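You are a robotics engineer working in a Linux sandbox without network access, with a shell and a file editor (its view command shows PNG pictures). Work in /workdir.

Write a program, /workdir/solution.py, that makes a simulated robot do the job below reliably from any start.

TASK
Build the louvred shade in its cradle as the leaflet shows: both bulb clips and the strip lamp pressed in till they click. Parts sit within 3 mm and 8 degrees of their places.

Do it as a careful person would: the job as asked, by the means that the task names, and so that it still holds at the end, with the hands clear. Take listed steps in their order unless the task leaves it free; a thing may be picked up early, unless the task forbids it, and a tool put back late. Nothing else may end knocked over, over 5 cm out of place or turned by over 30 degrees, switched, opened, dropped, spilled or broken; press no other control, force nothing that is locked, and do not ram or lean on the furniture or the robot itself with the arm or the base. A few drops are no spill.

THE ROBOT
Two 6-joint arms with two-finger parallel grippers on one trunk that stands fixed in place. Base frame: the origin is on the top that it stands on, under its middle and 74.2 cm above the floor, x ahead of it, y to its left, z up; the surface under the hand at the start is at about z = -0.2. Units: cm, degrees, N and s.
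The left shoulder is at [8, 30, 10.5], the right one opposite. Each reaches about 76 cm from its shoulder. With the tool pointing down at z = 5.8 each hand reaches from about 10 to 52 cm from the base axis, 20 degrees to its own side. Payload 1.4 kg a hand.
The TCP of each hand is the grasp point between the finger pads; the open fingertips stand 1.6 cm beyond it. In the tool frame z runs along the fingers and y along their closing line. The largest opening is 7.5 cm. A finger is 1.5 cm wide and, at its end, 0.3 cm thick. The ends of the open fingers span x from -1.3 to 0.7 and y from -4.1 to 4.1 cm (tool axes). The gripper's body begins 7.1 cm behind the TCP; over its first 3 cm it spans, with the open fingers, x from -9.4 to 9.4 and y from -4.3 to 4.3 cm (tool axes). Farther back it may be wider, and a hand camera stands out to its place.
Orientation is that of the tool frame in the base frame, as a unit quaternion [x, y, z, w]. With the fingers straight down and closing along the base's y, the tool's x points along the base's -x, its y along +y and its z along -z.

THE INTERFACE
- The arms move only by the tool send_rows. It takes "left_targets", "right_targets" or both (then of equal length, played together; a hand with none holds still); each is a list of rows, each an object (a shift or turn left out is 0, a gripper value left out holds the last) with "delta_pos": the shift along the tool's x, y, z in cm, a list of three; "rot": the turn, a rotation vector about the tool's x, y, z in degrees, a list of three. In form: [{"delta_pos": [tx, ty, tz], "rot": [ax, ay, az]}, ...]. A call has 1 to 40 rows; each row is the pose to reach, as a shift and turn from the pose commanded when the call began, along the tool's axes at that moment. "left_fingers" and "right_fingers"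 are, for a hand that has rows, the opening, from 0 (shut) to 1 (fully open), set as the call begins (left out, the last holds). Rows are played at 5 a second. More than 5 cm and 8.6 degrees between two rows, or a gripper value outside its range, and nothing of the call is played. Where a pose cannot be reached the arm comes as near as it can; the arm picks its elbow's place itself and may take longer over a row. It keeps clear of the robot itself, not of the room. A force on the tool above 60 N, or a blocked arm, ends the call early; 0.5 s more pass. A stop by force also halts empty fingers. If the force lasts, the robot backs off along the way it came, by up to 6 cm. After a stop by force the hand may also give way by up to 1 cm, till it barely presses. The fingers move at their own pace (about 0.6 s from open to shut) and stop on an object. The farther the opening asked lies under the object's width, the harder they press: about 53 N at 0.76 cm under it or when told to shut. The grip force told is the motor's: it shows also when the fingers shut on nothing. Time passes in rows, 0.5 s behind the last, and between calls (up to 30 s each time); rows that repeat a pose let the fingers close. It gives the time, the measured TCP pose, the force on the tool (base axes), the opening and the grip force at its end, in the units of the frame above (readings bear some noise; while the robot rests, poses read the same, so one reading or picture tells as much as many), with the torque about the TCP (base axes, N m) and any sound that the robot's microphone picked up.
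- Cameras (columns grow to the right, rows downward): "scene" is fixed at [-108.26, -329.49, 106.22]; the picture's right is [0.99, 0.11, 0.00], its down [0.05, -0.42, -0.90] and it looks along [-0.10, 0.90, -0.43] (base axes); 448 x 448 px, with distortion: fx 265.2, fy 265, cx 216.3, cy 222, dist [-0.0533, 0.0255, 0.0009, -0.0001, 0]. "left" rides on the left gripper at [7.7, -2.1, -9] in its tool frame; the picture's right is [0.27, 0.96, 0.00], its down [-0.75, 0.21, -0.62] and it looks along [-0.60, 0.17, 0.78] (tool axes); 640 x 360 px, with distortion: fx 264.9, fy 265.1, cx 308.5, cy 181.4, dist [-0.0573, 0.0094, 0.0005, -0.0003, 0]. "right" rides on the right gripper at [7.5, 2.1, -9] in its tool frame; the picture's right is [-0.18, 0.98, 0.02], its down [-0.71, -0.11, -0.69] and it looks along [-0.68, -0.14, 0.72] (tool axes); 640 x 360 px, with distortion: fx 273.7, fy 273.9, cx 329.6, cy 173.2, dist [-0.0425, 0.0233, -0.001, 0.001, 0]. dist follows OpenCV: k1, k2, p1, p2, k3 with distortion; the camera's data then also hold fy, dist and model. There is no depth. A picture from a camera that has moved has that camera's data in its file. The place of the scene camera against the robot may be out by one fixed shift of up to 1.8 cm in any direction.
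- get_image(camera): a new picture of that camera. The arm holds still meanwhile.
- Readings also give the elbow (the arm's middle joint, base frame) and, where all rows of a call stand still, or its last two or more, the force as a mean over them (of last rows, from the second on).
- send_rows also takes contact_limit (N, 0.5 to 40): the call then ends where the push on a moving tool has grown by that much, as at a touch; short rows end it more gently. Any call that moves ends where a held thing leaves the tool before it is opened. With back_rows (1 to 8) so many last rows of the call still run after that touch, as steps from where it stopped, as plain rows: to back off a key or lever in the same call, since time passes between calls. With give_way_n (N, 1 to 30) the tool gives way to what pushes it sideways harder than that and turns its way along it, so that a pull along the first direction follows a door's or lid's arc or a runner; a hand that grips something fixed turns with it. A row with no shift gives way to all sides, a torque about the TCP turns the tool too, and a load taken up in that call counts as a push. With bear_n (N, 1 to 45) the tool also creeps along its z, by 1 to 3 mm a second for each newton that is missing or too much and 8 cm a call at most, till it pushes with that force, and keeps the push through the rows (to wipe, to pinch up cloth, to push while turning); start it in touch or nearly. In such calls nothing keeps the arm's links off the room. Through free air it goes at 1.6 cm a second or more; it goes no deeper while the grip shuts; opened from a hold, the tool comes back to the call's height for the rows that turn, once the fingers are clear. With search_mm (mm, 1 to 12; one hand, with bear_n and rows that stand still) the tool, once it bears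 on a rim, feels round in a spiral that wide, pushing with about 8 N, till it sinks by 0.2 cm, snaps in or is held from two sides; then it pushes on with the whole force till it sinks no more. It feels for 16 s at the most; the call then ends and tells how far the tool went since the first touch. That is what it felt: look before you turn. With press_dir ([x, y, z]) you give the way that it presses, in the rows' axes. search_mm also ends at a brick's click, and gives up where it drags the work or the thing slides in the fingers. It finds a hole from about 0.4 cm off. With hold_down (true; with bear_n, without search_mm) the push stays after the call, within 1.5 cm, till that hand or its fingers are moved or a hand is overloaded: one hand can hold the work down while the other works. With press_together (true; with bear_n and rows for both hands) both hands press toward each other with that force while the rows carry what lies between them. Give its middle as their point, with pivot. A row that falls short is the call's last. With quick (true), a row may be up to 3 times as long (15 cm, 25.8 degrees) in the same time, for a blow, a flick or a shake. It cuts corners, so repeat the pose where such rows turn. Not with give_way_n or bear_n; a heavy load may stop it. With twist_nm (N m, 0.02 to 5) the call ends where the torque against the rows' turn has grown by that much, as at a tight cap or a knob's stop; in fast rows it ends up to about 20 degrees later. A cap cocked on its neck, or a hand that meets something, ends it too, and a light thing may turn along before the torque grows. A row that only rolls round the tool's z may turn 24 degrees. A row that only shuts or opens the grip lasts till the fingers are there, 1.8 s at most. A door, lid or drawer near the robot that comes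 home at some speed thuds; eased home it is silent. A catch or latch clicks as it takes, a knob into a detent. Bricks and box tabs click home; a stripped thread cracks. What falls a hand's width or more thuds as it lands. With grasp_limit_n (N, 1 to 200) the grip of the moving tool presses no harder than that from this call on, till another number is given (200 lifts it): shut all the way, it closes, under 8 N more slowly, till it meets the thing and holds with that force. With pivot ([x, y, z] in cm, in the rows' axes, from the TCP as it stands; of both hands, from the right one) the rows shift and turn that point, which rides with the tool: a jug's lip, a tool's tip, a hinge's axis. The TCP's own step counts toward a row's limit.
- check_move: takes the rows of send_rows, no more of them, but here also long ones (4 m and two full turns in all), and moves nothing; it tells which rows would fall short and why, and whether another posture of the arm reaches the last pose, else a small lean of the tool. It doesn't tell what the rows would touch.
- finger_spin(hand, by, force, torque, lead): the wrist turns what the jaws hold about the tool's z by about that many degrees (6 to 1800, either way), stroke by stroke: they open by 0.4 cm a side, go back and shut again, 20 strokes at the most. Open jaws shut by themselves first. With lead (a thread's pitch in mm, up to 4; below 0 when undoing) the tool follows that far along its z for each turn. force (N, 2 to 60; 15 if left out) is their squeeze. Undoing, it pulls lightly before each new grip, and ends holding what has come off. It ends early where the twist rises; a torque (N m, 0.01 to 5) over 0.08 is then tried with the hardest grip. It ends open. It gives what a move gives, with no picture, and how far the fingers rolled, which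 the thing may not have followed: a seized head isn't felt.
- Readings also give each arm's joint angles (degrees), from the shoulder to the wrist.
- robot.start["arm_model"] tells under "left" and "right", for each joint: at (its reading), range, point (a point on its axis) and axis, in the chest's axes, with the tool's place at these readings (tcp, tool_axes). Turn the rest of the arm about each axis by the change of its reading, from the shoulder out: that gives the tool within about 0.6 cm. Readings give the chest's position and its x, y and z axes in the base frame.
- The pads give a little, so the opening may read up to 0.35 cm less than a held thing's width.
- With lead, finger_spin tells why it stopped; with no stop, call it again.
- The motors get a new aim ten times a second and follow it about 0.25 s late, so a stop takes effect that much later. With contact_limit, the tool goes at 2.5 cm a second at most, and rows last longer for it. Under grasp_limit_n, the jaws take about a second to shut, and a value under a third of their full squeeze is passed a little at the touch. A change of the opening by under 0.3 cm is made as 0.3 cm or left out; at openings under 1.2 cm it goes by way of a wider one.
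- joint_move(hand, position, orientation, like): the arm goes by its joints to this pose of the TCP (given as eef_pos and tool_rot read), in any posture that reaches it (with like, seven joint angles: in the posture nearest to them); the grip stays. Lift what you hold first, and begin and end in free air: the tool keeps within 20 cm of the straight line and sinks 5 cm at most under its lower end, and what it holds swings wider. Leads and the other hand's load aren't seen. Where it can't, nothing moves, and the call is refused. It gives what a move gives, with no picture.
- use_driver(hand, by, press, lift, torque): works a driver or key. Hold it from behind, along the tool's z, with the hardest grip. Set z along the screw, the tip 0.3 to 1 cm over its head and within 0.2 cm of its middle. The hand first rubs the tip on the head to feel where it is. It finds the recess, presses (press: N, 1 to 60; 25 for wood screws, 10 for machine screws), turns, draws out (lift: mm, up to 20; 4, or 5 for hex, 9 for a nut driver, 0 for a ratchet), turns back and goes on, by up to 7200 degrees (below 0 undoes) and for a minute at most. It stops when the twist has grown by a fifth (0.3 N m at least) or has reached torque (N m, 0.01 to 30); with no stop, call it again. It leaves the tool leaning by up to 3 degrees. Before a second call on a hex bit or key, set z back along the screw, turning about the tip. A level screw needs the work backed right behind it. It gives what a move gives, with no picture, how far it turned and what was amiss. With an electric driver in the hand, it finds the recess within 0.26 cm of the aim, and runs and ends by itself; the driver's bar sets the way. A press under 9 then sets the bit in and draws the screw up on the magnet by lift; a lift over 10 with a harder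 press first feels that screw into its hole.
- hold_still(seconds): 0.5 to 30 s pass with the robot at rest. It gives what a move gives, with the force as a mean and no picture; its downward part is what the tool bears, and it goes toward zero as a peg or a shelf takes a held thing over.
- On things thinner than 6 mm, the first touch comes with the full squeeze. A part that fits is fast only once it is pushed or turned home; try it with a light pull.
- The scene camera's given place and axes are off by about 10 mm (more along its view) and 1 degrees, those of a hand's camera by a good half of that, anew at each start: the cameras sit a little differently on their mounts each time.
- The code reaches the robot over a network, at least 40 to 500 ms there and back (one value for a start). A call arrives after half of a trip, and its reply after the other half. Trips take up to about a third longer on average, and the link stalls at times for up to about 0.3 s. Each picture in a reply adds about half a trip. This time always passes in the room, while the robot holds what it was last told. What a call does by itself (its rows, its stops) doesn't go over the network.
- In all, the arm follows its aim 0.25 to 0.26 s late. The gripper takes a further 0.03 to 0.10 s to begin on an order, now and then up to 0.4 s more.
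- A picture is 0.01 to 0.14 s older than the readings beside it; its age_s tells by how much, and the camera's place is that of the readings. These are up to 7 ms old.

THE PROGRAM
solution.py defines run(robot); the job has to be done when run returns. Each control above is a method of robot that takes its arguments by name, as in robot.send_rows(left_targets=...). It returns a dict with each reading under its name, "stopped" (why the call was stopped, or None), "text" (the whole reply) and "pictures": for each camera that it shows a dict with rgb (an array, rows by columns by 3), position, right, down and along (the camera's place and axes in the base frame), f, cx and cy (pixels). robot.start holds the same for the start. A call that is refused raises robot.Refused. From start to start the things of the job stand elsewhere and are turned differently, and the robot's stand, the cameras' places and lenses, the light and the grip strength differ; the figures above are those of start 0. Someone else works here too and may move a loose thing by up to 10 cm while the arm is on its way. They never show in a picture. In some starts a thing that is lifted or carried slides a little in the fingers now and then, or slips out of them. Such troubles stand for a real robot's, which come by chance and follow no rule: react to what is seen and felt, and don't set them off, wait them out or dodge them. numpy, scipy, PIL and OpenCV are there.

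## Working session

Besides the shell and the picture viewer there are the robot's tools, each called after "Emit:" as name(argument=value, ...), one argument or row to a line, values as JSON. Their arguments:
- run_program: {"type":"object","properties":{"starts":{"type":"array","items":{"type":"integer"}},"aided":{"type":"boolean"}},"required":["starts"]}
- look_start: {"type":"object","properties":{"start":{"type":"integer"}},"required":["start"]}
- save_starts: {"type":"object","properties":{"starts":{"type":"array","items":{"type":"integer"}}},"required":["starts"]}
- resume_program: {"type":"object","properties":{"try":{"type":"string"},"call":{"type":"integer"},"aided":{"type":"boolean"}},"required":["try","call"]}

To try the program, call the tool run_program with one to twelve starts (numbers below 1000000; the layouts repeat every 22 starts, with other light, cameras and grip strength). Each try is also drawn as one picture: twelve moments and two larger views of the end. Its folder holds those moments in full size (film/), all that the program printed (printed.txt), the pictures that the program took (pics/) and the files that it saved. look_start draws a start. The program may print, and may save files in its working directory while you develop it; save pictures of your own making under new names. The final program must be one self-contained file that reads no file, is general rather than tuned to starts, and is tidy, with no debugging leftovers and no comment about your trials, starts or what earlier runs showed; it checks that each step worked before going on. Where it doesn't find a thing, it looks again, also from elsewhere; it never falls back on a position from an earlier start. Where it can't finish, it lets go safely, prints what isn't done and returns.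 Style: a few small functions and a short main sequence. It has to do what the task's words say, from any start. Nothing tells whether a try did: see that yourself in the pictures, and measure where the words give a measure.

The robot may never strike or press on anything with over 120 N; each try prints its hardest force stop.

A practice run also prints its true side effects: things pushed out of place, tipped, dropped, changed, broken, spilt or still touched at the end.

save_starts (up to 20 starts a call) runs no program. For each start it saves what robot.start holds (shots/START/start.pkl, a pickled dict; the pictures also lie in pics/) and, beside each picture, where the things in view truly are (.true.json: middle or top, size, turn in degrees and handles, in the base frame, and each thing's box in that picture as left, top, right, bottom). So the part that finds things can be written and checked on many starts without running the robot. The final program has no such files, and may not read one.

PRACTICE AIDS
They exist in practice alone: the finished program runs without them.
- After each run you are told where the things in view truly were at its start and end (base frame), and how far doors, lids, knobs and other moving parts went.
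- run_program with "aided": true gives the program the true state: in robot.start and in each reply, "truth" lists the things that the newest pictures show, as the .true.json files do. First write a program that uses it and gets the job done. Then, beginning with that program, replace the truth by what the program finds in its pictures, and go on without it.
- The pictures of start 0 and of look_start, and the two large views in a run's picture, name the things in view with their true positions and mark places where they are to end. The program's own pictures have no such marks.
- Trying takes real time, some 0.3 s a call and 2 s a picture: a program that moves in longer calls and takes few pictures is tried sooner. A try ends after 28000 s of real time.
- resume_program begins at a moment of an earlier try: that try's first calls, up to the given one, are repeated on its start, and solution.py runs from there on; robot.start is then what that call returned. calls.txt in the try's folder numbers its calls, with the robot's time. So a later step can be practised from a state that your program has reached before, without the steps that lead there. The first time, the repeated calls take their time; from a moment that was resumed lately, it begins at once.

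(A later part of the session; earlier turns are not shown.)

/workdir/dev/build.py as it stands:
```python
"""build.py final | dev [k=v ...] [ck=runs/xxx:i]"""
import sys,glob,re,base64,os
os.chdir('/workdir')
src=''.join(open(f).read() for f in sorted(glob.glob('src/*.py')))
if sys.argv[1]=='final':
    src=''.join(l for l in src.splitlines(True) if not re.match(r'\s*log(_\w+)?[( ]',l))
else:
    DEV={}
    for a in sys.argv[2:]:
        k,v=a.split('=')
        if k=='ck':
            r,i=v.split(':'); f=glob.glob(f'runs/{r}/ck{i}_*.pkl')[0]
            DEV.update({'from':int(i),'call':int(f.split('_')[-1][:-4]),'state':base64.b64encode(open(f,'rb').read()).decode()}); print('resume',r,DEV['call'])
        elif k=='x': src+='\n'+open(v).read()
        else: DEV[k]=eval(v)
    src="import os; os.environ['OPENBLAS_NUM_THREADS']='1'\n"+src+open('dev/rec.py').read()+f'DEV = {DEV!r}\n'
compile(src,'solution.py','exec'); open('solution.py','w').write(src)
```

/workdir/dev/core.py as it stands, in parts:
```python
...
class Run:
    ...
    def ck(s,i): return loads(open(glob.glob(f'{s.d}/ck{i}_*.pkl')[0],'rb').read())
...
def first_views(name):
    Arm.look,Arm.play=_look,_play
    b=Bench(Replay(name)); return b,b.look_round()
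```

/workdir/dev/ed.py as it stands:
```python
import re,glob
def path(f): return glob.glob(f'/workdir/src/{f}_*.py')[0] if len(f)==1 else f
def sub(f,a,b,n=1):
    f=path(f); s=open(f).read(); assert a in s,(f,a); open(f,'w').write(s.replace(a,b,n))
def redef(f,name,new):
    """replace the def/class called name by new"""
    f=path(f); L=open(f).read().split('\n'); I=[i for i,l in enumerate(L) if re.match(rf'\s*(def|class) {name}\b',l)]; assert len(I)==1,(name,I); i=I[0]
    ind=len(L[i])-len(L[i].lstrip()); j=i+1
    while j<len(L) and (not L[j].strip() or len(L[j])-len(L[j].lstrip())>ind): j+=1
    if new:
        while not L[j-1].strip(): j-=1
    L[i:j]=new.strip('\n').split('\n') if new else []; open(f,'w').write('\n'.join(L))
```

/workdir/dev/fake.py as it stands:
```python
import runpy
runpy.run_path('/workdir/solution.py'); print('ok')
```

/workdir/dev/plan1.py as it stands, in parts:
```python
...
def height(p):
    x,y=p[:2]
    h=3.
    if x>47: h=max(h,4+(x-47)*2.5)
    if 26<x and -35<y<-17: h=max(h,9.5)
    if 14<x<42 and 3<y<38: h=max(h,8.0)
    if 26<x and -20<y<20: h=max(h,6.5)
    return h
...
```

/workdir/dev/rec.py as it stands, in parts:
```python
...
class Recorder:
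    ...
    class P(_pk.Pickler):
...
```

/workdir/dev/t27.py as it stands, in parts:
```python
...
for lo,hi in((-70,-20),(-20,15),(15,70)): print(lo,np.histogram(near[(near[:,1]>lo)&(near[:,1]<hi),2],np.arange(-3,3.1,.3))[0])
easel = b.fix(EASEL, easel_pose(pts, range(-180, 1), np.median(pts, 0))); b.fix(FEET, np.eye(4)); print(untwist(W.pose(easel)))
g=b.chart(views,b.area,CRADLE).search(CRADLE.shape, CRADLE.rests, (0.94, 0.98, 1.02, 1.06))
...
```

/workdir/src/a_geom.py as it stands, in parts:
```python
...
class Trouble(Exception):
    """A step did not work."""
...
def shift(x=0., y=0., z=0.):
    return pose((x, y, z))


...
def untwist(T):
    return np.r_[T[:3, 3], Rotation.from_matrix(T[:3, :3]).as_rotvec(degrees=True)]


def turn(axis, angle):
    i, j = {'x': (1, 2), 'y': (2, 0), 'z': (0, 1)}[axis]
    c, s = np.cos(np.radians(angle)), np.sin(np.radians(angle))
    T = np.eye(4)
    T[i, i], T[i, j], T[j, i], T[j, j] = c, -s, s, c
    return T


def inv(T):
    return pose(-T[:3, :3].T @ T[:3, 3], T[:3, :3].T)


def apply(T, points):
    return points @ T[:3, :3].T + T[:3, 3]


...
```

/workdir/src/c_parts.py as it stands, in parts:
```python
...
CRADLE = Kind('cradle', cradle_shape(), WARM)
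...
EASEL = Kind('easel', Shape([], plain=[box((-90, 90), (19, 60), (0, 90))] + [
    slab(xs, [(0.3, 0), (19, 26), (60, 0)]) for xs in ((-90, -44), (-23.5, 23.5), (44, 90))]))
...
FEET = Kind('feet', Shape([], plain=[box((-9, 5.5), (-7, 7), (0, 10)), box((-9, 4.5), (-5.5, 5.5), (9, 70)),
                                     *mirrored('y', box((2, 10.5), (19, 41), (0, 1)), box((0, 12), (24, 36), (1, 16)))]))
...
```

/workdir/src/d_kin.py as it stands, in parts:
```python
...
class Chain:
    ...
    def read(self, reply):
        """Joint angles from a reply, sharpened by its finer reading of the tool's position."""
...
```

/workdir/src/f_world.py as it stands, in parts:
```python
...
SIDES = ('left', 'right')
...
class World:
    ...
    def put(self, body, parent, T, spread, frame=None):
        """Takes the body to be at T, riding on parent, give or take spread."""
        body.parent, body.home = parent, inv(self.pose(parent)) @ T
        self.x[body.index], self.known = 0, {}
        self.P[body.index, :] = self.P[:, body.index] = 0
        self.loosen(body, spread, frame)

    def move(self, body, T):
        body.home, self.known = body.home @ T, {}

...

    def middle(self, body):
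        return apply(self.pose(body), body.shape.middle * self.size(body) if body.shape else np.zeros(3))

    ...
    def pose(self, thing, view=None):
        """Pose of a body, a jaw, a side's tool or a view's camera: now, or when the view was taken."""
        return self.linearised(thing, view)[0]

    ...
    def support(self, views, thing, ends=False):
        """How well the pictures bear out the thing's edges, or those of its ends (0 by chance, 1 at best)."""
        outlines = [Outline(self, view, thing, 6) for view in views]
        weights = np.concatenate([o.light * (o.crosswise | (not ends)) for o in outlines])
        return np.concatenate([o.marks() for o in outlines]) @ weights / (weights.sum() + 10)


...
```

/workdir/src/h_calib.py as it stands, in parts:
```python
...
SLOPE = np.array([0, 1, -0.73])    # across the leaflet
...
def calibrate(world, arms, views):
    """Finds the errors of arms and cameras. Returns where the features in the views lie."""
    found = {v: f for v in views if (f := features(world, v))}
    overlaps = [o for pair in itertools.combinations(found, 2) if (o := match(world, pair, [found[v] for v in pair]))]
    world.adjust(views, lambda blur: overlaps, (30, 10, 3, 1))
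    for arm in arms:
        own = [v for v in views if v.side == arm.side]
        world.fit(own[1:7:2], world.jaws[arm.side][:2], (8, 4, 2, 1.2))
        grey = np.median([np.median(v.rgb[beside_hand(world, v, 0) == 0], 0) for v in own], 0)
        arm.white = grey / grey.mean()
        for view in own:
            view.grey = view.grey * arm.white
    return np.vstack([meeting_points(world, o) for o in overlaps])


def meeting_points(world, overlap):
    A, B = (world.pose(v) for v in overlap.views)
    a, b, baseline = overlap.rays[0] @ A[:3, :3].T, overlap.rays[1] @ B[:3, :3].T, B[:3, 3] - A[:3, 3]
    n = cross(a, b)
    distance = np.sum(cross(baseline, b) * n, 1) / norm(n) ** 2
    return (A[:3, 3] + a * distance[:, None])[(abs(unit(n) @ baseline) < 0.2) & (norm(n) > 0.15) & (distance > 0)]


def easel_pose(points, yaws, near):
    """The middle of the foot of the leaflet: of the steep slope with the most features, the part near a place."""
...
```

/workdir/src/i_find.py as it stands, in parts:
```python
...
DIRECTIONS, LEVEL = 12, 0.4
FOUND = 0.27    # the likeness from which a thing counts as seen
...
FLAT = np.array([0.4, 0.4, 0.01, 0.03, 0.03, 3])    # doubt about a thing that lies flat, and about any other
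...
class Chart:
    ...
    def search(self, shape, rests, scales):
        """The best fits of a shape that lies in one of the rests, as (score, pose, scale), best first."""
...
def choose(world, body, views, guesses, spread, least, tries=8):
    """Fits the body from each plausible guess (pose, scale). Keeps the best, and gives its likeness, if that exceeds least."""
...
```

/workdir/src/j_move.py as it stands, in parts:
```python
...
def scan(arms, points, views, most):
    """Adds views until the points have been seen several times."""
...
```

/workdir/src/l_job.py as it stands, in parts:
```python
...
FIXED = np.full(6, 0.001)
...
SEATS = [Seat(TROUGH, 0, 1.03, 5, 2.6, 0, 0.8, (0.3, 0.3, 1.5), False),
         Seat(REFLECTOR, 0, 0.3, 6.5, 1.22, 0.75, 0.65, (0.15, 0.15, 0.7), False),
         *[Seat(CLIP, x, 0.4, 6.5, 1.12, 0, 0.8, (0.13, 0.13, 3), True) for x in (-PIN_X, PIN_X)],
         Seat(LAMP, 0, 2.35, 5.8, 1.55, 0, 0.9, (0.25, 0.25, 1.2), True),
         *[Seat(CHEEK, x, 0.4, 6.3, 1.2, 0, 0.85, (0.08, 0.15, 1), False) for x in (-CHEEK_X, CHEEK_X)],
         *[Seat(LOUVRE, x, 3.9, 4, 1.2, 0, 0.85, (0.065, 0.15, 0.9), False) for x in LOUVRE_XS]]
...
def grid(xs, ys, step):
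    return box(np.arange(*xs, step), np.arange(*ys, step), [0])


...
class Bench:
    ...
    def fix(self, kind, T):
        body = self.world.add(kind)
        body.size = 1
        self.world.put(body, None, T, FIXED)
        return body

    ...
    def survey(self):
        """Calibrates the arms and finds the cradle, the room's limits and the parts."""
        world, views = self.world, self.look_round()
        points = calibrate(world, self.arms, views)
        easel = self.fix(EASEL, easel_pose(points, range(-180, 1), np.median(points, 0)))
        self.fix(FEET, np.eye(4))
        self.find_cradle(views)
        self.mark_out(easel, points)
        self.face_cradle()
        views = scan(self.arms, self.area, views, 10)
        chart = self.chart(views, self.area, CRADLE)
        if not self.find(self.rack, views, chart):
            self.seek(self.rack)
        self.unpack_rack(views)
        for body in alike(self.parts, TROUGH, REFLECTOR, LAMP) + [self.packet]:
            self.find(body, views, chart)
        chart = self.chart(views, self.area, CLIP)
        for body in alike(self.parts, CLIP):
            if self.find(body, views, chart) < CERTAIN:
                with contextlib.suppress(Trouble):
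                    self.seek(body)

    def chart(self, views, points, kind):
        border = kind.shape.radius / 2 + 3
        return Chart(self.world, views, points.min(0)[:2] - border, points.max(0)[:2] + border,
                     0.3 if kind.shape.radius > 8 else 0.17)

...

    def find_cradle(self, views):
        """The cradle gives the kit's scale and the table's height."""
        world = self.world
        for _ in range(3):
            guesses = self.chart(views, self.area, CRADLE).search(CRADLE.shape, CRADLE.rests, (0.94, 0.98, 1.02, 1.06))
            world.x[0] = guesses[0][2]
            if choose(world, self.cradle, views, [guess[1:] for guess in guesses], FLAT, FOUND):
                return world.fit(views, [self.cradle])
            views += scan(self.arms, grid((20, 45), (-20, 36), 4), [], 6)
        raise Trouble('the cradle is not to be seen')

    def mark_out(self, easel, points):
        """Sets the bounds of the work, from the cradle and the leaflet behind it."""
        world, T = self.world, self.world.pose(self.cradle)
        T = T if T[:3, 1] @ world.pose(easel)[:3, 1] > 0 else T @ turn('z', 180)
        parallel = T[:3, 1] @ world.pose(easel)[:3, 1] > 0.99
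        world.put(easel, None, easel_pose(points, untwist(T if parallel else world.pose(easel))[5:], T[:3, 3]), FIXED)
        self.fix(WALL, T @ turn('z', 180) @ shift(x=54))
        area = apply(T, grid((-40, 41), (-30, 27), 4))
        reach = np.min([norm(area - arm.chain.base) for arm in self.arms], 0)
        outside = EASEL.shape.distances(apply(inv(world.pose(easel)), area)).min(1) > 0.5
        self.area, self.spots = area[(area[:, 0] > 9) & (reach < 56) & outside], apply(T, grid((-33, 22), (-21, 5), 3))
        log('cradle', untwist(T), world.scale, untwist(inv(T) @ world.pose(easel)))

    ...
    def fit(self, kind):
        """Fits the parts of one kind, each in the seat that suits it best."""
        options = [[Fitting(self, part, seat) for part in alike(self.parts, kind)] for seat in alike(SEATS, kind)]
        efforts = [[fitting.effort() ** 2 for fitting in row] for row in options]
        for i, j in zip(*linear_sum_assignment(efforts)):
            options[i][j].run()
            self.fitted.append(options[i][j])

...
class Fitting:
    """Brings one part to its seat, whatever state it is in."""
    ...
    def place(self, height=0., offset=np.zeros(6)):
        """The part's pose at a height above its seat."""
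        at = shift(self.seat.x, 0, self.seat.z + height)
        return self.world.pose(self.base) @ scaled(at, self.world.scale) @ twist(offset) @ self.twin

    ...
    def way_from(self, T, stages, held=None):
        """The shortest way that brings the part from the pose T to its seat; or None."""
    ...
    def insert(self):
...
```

View /workdir/pics/m.png

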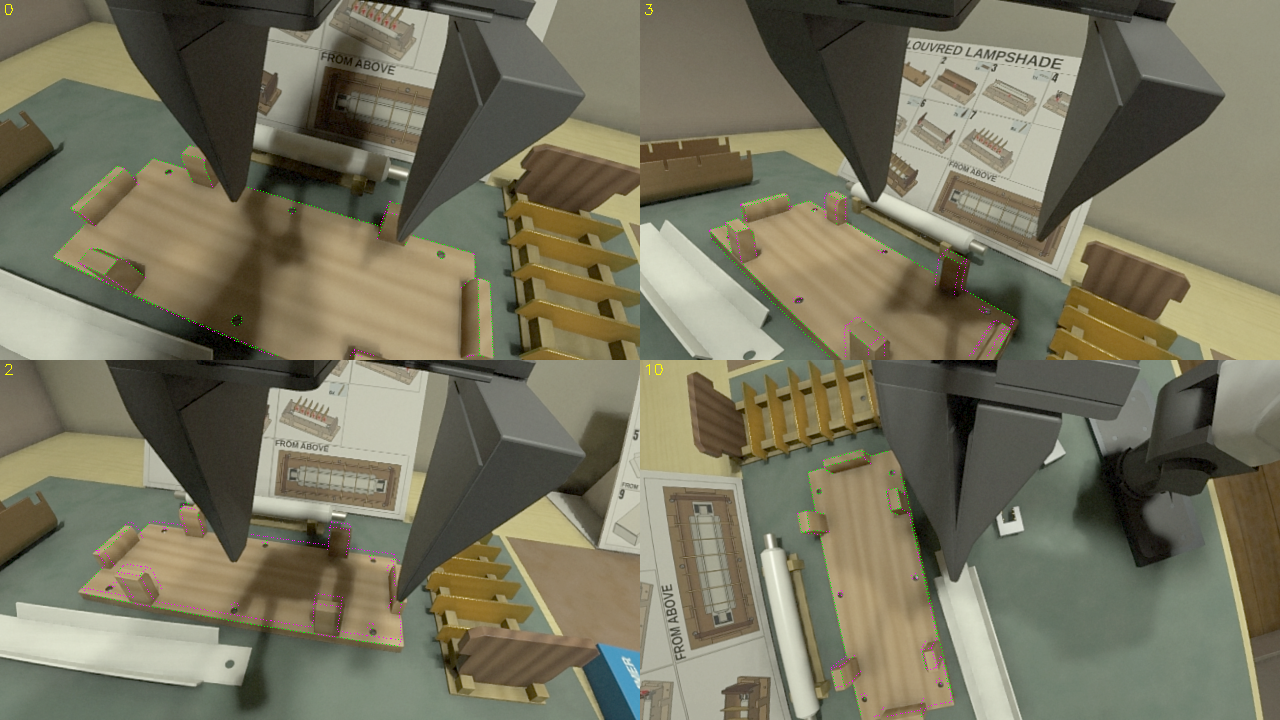

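```bash
cd /workdir && cat > dev/t28.py <<'EOF'
exec(open('/workdir/dev/core.py').read())
for run in sys.argv[1:]:
    run=os.path.basename(run); b,views=first_views(run); W=b.world
    pts=calibrate(W,b.arms,views); b.fix(FEET, np.eye(4)); t=time.time()
    ch=b.chart(views,b.area,CRADLE); sc=[]
    for h in np.arange(-2.4,1.7,0.4):
        g=ch.search(CRADLE.shape, [shift(z=h)], (0.95, 1, 1.05)); sc.append((g[0][0],h,g[0][2]))
    s=''
    try:
        R=Run(run); E=R.ck(max(int(f.split('/ck')[1].split('_')[0]) for f in glob.glob(R.d+'/ck*'))).world; S=R.ck(0).world
        s=f"surv {[round(S.x[S.errors[k]][2],1) for k in SIDES]} end {[round(E.x[E.errors[k]][2],1) for k in SIDES]} stand {E.pose(E.stand)[2,3]:.1f} sc {S.scale:.3f} {E.scale:.3f}"
    except Exception as e: pass
    print(run[9:],' '.join(f'{x[0]*100:.0f}' for x in sc),'best %.1f %.2f'%max(sc)[1:],[round(W.x[W.errors[k]][2],1) for k in SIDES],s,f'{time.time()-t:.0f}s',flush=True)
EOF
(python dev/t28.py runs/025_* runs/021_start20 2>&1 & python dev/t28.py runs/022_* runs/021_start17 2>&1; wait) | sed 's/np.float64//g; s/[()]//g' | cut -c1-200
```

```text
0 18 23 26 25 25 26 27 25 23 18 13 best -0.0 0.95 [0.6, 0.6] surv [0.8, 1.4] end [-0.2, 0.8] stand 0.3 sc 0.975 0.975 10s
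41 24 28 33 31 29 24 19 15 13 11 8 best -1.6 1.00 [0.9, 0.5] surv [-0.0, 1.0] end [-0.2, 0.1] stand 0.6 sc 1.006 1.008 9s
1 23 26 26 23 21 20 18 13 10 8 8 best -1.6 0.95 [1.2, 1.0] surv [1.5, 1.0] end [1.0, 0.8] stand 0.4 sc 0.925 0.926 9s
44 18 24 28 26 26 27 26 23 21 17 12 best -1.6 1.00 [0.3, 0.6] surv [0.6, 1.0] end [0.5, -0.0] stand 0.4 sc 0.975 0.975 10s
13 19 24 28 30 31 32 28 23 17 13 13 best -0.4 0.95 [0.4, 0.8] surv [1.3, 0.8] end [1.1, 0.2] stand 0.4 sc 0.950 0.950 10s
48 14 15 22 27 29 34 30 23 18 17 13 best -0.4 1.05 [0.2, 0.4] surv [0.2, 0.1] end [0.5, 0.4] stand 0.1 sc 1.045 1.046 10s
15 14 18 27 36 40 36 29 23 18 13 11 best -0.8 1.05 [0.9, 0.8] surv [0.7, 0.0] end [0.3, -0.2] stand 0.4 sc 1.045 1.045 10s
50 14 16 20 23 24 22 20 18 14 12 11 best -0.8 1.05 [0.8, 2.0] surv [0.7, 2.0] end [0.5, 0.4] stand 0.2 sc 1.080 1.081 11s
16 22 24 27 28 25 23 23 19 18 15 12 best -1.2 1.00 [0.4, 0.4] surv [0.2, 0.2] end [0.4, 0.1] stand 0.7 sc 0.986 0.986 11s
52 20 24 24 29 27 24 20 17 14 12 12 best -1.2 1.00 [1.3, 1.0] surv [1.2, 0.5] end [1.1, 0.4] stand 0.5 sc 1.015 1.015 11s
58 24 29 21 18 16 13 13 12 11 11 10 best -2.0 1.05 [2.1, 1.6]  11s
19 23 29 33 30 28 24 19 17 14 11 8 best -1.6 1.00 [0.7, 0.5] surv [0.1, 0.5] end [0.1, 0.1] stand 0.6 sc 1.007 1.007 11s
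20 18 21 27 32 30 32 25 19 14 10 9 best -0.4 0.95 [0.8, 1.0] surv [0.4, 1.8] end [0.5, 1.7] stand 0.9 sc 0.961 0.961 10s
17 22 25 34 33 35 26 21 17 14 12 9 best -0.8 1.05 [0.9, 1.1] surv [1.0, 1.5] end [0.2, -0.2] stand 0.7 sc 1.051 1.051 10s
```

```bash
cd /workdir && python - <<'EOF'
import sys; sys.path.insert(0,'dev')
from ed import *
sub('h','''Finds the errors of arms and cameras. Returns where the features in the views lie.''','''Finds the errors of arms and cameras. Returns the overlaps of the views.''')
sub('h','''    return np.vstack([meeting_points(world, o) for o in overlaps])
''','''    return overlaps
''')
redef('h','easel_pose','''def easel_pose(world, overlaps, yaws=range(-180, 1), near=None):
    """The middle of the foot of the leaflet: of the steep slope with the most features, the part near a place."""
    points = np.vstack([meeting_points(world, overlap) for overlap in overlaps])
    points, near, votes = points[points[:, 2] > 2], np.median(points, 0) if near is None else near, []
    for yaw in yaws:
        feet = np.sort(apply(turn('z', -yaw), points) @ SLOPE)
        count = np.searchsorted(feet, feet + 0.3) - np.searchsorted(feet, feet - 0.3)
        votes.append((count.max(), yaw, feet[count.argmax()]))
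    _, yaw, foot = max(votes)
    points, near = (apply(turn('z', -yaw), p) for p in (points, near))
    xs = points[(abs(points @ SLOPE - foot) < 0.6) & (abs(points[:, 0] - near[0]) < 32), 0]
    return turn('z', yaw) @ shift(np.percentile([*xs, near[0]], [3, 97]).mean(), foot)
''')
sub('l','''        points = calibrate(world, self.arms, views)
        easel = self.fix(EASEL, easel_pose(points, range(-180, 1), np.median(points, 0)))
''','''        overlaps = calibrate(world, self.arms, views)
        easel = self.fix(EASEL, easel_pose(world, overlaps))
''')
sub('l','self.mark_out(easel, points)','self.mark_out(easel, overlaps)')
sub('l','def mark_out(self, easel, points):','def mark_out(self, easel, overlaps):')
sub('l','''        parallel = T[:3, 1] @ world.pose(easel)[:3, 1] > 0.99
        world.put(easel, None, easel_pose(points, untwist(T if parallel else world.pose(easel))[5:], T[:3, 3]), FIXED)
''','''        yaw = untwist(T if T[:3, 1] @ world.pose(easel)[:3, 1] > 0.99 else world.pose(easel))[5]
        world.put(easel, None, easel_pose(world, overlaps, [yaw], T[:3, 3]), FIXED)
''')
redef('l','find_cradle','''    def find_cradle(self, views):
        """The cradle gives the kit's scale and the table's height."""
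        world, heights = self.world, [shift(z=LEVEL * i) for i in range(-7, 4)]
        for _ in range(3):
            guesses = self.chart(views, self.area, CRADLE).search(CRADLE.shape, heights, (0.94, 0.98, 1.02, 1.06))
            lift, world.x[0] = shift(z=-guesses[0][1][2, 3]), guesses[0][2]
            world.move(world.stand, lift)
            if choose(world, self.cradle, views, [(lift @ T, 1) for _, T, _ in guesses[:1]], FLAT, FOUND):
                return world.fit(views, [self.cradle])
            views += scan(self.arms, grid((20, 45), (-20, 36), 4), [], 6)
        raise Trouble('the cradle is not to be seen')
''')
EOF
cat > dev/t29.py <<'EOF'
"""the survey up to the cradle, replayed; against the end of the recorded run"""
exec(open('/workdir/dev/core.py').read())
def log(*a): pass
S=[]
def log_found(w,b,score,least,state): S.append(score)
for run in sys.argv[1:]:
    run=os.path.basename(run); b,views=first_views(run); W=b.world; t=time.time(); S[:]=[]
    ov=calibrate(W,b.arms,views); easel=b.fix(EASEL,easel_pose(W,ov)); b.fix(FEET, np.eye(4))
    try: b.find_cradle(views)
    except AssertionError: print(run,'failed',S); continue
    b.mark_out(easel,ov); s=''
    def rel(b,W): 
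        e=[x for x in W.bodies if x.kind is EASEL][0]; return apply(inv(W.pose(e)),W.pose(b.cradle)[:3,3])[:2].round(1)
    try:
        R=Run(run); B=R.ck(max(int(f.split('/ck')[1].split('_')[0]) for f in glob.glob(R.d+'/ck*'))); E=B.world
        s=f"| end stand {E.pose(E.stand)[2,3]:.1f} sc {E.scale:.3f} easel {rel(B,E)}"
    except Exception as e: pass
    print(run[9:],f'{S[0]:.2f} all {W.support(views,b.cradle):.2f} stand {W.pose(W.stand)[2,3]:.1f} sc {W.scale:.3f} easel',rel(b,W),s,f'{time.time()-t:.0f}s',flush=True)
EOF
(python dev/t29.py runs/025_* runs/021_start20 2>&1 & python dev/t29.py runs/022_* runs/021_start17 2>&1; wait) | cut -c1-200
```

```text
0 0.62 all 0.66 stand 1.1 sc 0.976 easel [  1.7 -14.6] | end stand 0.3 sc 0.975 easel [  1.7 -15.1] 21s
41 0.59 all 0.60 stand 1.2 sc 1.007 easel [  2.  -15.6] | end stand 0.6 sc 1.008 easel [  2.5 -16.7] 22s
1 0.60 all 0.65 stand 1.1 sc 0.927 easel [  0.2 -15. ] | end stand 0.4 sc 0.926 easel [  6.5 -15.3] 22s
44 0.59 all 0.65 stand 1.0 sc 0.976 easel [  3.4 -14.6] | end stand 0.4 sc 0.975 easel [  3.6 -15.1] 24s
13 0.59 all 0.63 stand 1.0 sc 0.948 easel [  1.6 -14.7] | end stand 0.4 sc 0.950 easel [  1.7 -15.4] 21s
48 0.57 all 0.60 stand 0.5 sc 1.046 easel [  4.  -15.7] | end stand 0.1 sc 1.046 easel [  4.2 -16.1] 20s
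15 0.61 all 0.64 stand 0.8 sc 1.045 easel [  3.7 -14.5] | end stand 0.4 sc 1.045 easel [  3.8 -15.1] 22s
50 0.59 all 0.64 stand 0.7 sc 1.081 easel [  2.4 -14.9] | end stand 0.2 sc 1.081 easel [  2.4 -15.9] 23s
16 0.65 all 0.66 stand 1.2 sc 0.985 easel [  2.8 -14.8] | end stand 0.7 sc 0.986 easel [  2.9 -15.4] 21s
52 0.64 all 0.62 stand 1.2 sc 1.015 easel [  1.  -15.3] | end stand 0.5 sc 1.015 easel [  1.  -16.3] 20s
58 0.62 all 0.62 stand 1.9 sc 1.050 easel [ -2.6 -14.8]  20s
19 0.58 all 0.59 stand 1.3 sc 1.008 easel [  1.7 -15.5] | end stand 0.6 sc 1.007 easel [  2.1 -16.7] 22s
20 0.65 all 0.68 stand 0.8 sc 0.960 easel [  3.2 -14. ] | end stand 0.9 sc 0.961 easel [ -1.9 -15.7] 20s
17 0.65 all 0.65 stand 1.4 sc 1.051 easel [  1.9 -14.8] | end stand 0.7 sc 1.051 easel [  2.  -15.5] 23s
```

```bash
cd /workdir && grep -c "def ground" src/f_world.py; python - <<'EOF'
import sys; sys.path.insert(0,'dev')
from ed import *
redef('l','find_cradle','''    def find_cradle(self, views):
        """The cradle gives the kit's scale and the table's height."""
        world, heights = self.world, [shift(z=LEVEL * i) for i in range(-7, 4)]
        for _ in range(3):
            guesses = self.chart(views, self.area, CRADLE).search(CRADLE.shape, heights, (0.94, 0.98, 1.02, 1.06))
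            world.x[0] = guesses[0][2]
            if choose(world, self.cradle, views, [guess[1:] for guess in guesses], FLAT + [0, 0, 1, 0, 0, 0], FOUND):
                world.ground(self.cradle)
                return world.fit(views, [self.cradle])
            views += scan(self.arms, grid((20, 45), (-20, 36), 4), [], 6)
        raise Trouble('the cradle is not to be seen')
''')
if 'def ground' not in open(path('f')).read():
  sub('f','''    def middle(self, body):''','''    def ground(self, body):
        """Corrects the whole estimate by the knowledge that the body stands on the table."""
        i = body.index[2]
        gain = self.P[i] / (self.P[i, i] + 0.01 ** 2)
        self.x, self.known = self.x - gain * self.pose(body)[2, 3], {}
        self.P = self.P - np.outer(gain, self.P[i])

    def middle(self, body):''')
EOF
(python dev/t29.py runs/025_* runs/021_start20 2>&1 & python dev/t29.py runs/022_* runs/021_start17 2>&1; wait) | cut -c1-200
```

```text
0
0 0.62 all 0.66 stand 1.0 sc 0.976 easel [  1.7 -14.6] | end stand 0.3 sc 0.975 easel [  1.7 -15.1] 24s
41 0.59 all 0.60 stand 1.0 sc 1.007 easel [  2.  -15.6] | end stand 0.6 sc 1.008 easel [  2.5 -16.7] 24s
1 0.60 all 0.65 stand 1.0 sc 0.927 easel [  0.6 -15. ] | end stand 0.4 sc 0.926 easel [  6.5 -15.3] 24s
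44 0.59 all 0.64 stand 0.9 sc 0.976 easel [  3.5 -14.6] | end stand 0.4 sc 0.975 easel [  3.6 -15.1] 25s
13 0.59 all 0.63 stand 0.9 sc 0.948 easel [  1.6 -14.7] | end stand 0.4 sc 0.950 easel [  1.7 -15.4] 23s
48 0.57 all 0.60 stand 0.5 sc 1.046 easel [  4.  -15.7] | end stand 0.1 sc 1.046 easel [  4.2 -16.1] 22s
15 0.61 all 0.64 stand 0.7 sc 1.045 easel [  3.8 -14.5] | end stand 0.4 sc 1.045 easel [  3.8 -15.1] 24s
50 0.59 all 0.64 stand 0.6 sc 1.081 easel [  2.4 -14.9] | end stand 0.2 sc 1.081 easel [  2.4 -15.9] 24s
16 0.65 all 0.66 stand 1.1 sc 0.985 easel [  2.8 -14.8] | end stand 0.7 sc 0.986 easel [  2.9 -15.4] 25s
52 0.64 all 0.62 stand 1.1 sc 1.015 easel [  1.1 -15.3] | end stand 0.5 sc 1.015 easel [  1.  -16.3] 24s
58 0.62 all 0.62 stand 1.6 sc 1.050 easel [ -2.6 -14.8]  22s
19 0.58 all 0.59 stand 1.1 sc 1.007 easel [  1.7 -15.5] | end stand 0.6 sc 1.007 easel [  2.1 -16.7] 25s
20 0.65 all 0.68 stand 0.8 sc 0.960 easel [  3.2 -13.9] | end stand 0.9 sc 0.961 easel [ -1.9 -15.7] 21s
17 0.65 all 0.65 stand 1.3 sc 1.051 easel [  1.9 -14.8] | end stand 0.7 sc 1.051 easel [  2.  -15.5] 25s
```

```bash
cd /workdir && cat > dev/t30.py <<'EOF'
"""plan costs with the easel a little nearer"""
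exec(open('/workdir/dev/core.py').read())
for run in sys.argv[1:]:
    run=os.path.basename(run); R=Run(run); out=[]
    for i in (0,2,3,4,5,6):
        try: b=R.ck(i)
        except Exception: continue
        W=b.world; e=[x for x in W.bodies if x.kind is EASEL][0]
        for a in b.arms: a.__dict__.setdefault('barred',[])
        if i==0: out.append(f'stand {W.pose(W.stand)[2,3]:.1f}')
        for p in [p for p in b.parts if p.kind is SEATS[i].kind and p.parent is None and p.home is not None]:
            c=[]
            for d in (0,-1.2):
                W.move(e,shift(y=d)); w=Fitting(b,p,SEATS[i]).way_from(W.pose(p),3); c.append(w.cost if w else 999)
            W.move(e,shift(y=1.2))
            if abs(c[1]-c[0])>3 or c[0]>500: out.append(f'{i}{p.kind.name} {c[0]:.0f}>{c[1]:.0f}')
    print(run,*out,flush=True)
EOF
(python dev/t30.py runs/025_* runs/021_* 2>&1 & python dev/t30.py runs/022_* runs/019_* 2>&1; wait) | cut -c1-200 | tail -30
```

```text
022_start0 stand 0.8
022_start1 stand 0.7
025_start41 stand 0.9
025_start44 stand 0.7
022_start13 stand 0.9
022_start15 stand 0.4
025_start48 stand 0.1
022_start16 stand 0.7
022_start19 stand 0.9 2clip 999>999 3clip 999>999
/workdir/dev/rec.py:59: DeprecationWarning: Pickle, copy, and deepcopy support will be removed from itertools in Python 3.14.
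  return U(_io.BytesIO(_zl.decompress(b))).load()
019_start11 stand 0.2
019_start12 stand 0.7
019_start13 stand 0.9
019_start2 stand 1.3
019_start4 stand 0.0
019_start9 stand 1.1
025_start50 stand 0.6 2clip 999>999
025_start52 stand 0.7
025_start58
021_start13 stand 0.8
021_start16 stand 0.9
021_start17 stand 1.2
021_start18 stand 0.7
021_start19 stand 1.0 2clip 999>999
021_start20 stand 1.0
```

```bash
cd /workdir && python dev/build.py dev troubles=12 && python dev/fake.py 2>&1 | tail -1; rm -rf bak/src_026; cp -r src bak/src_026
```

```text
ok
```

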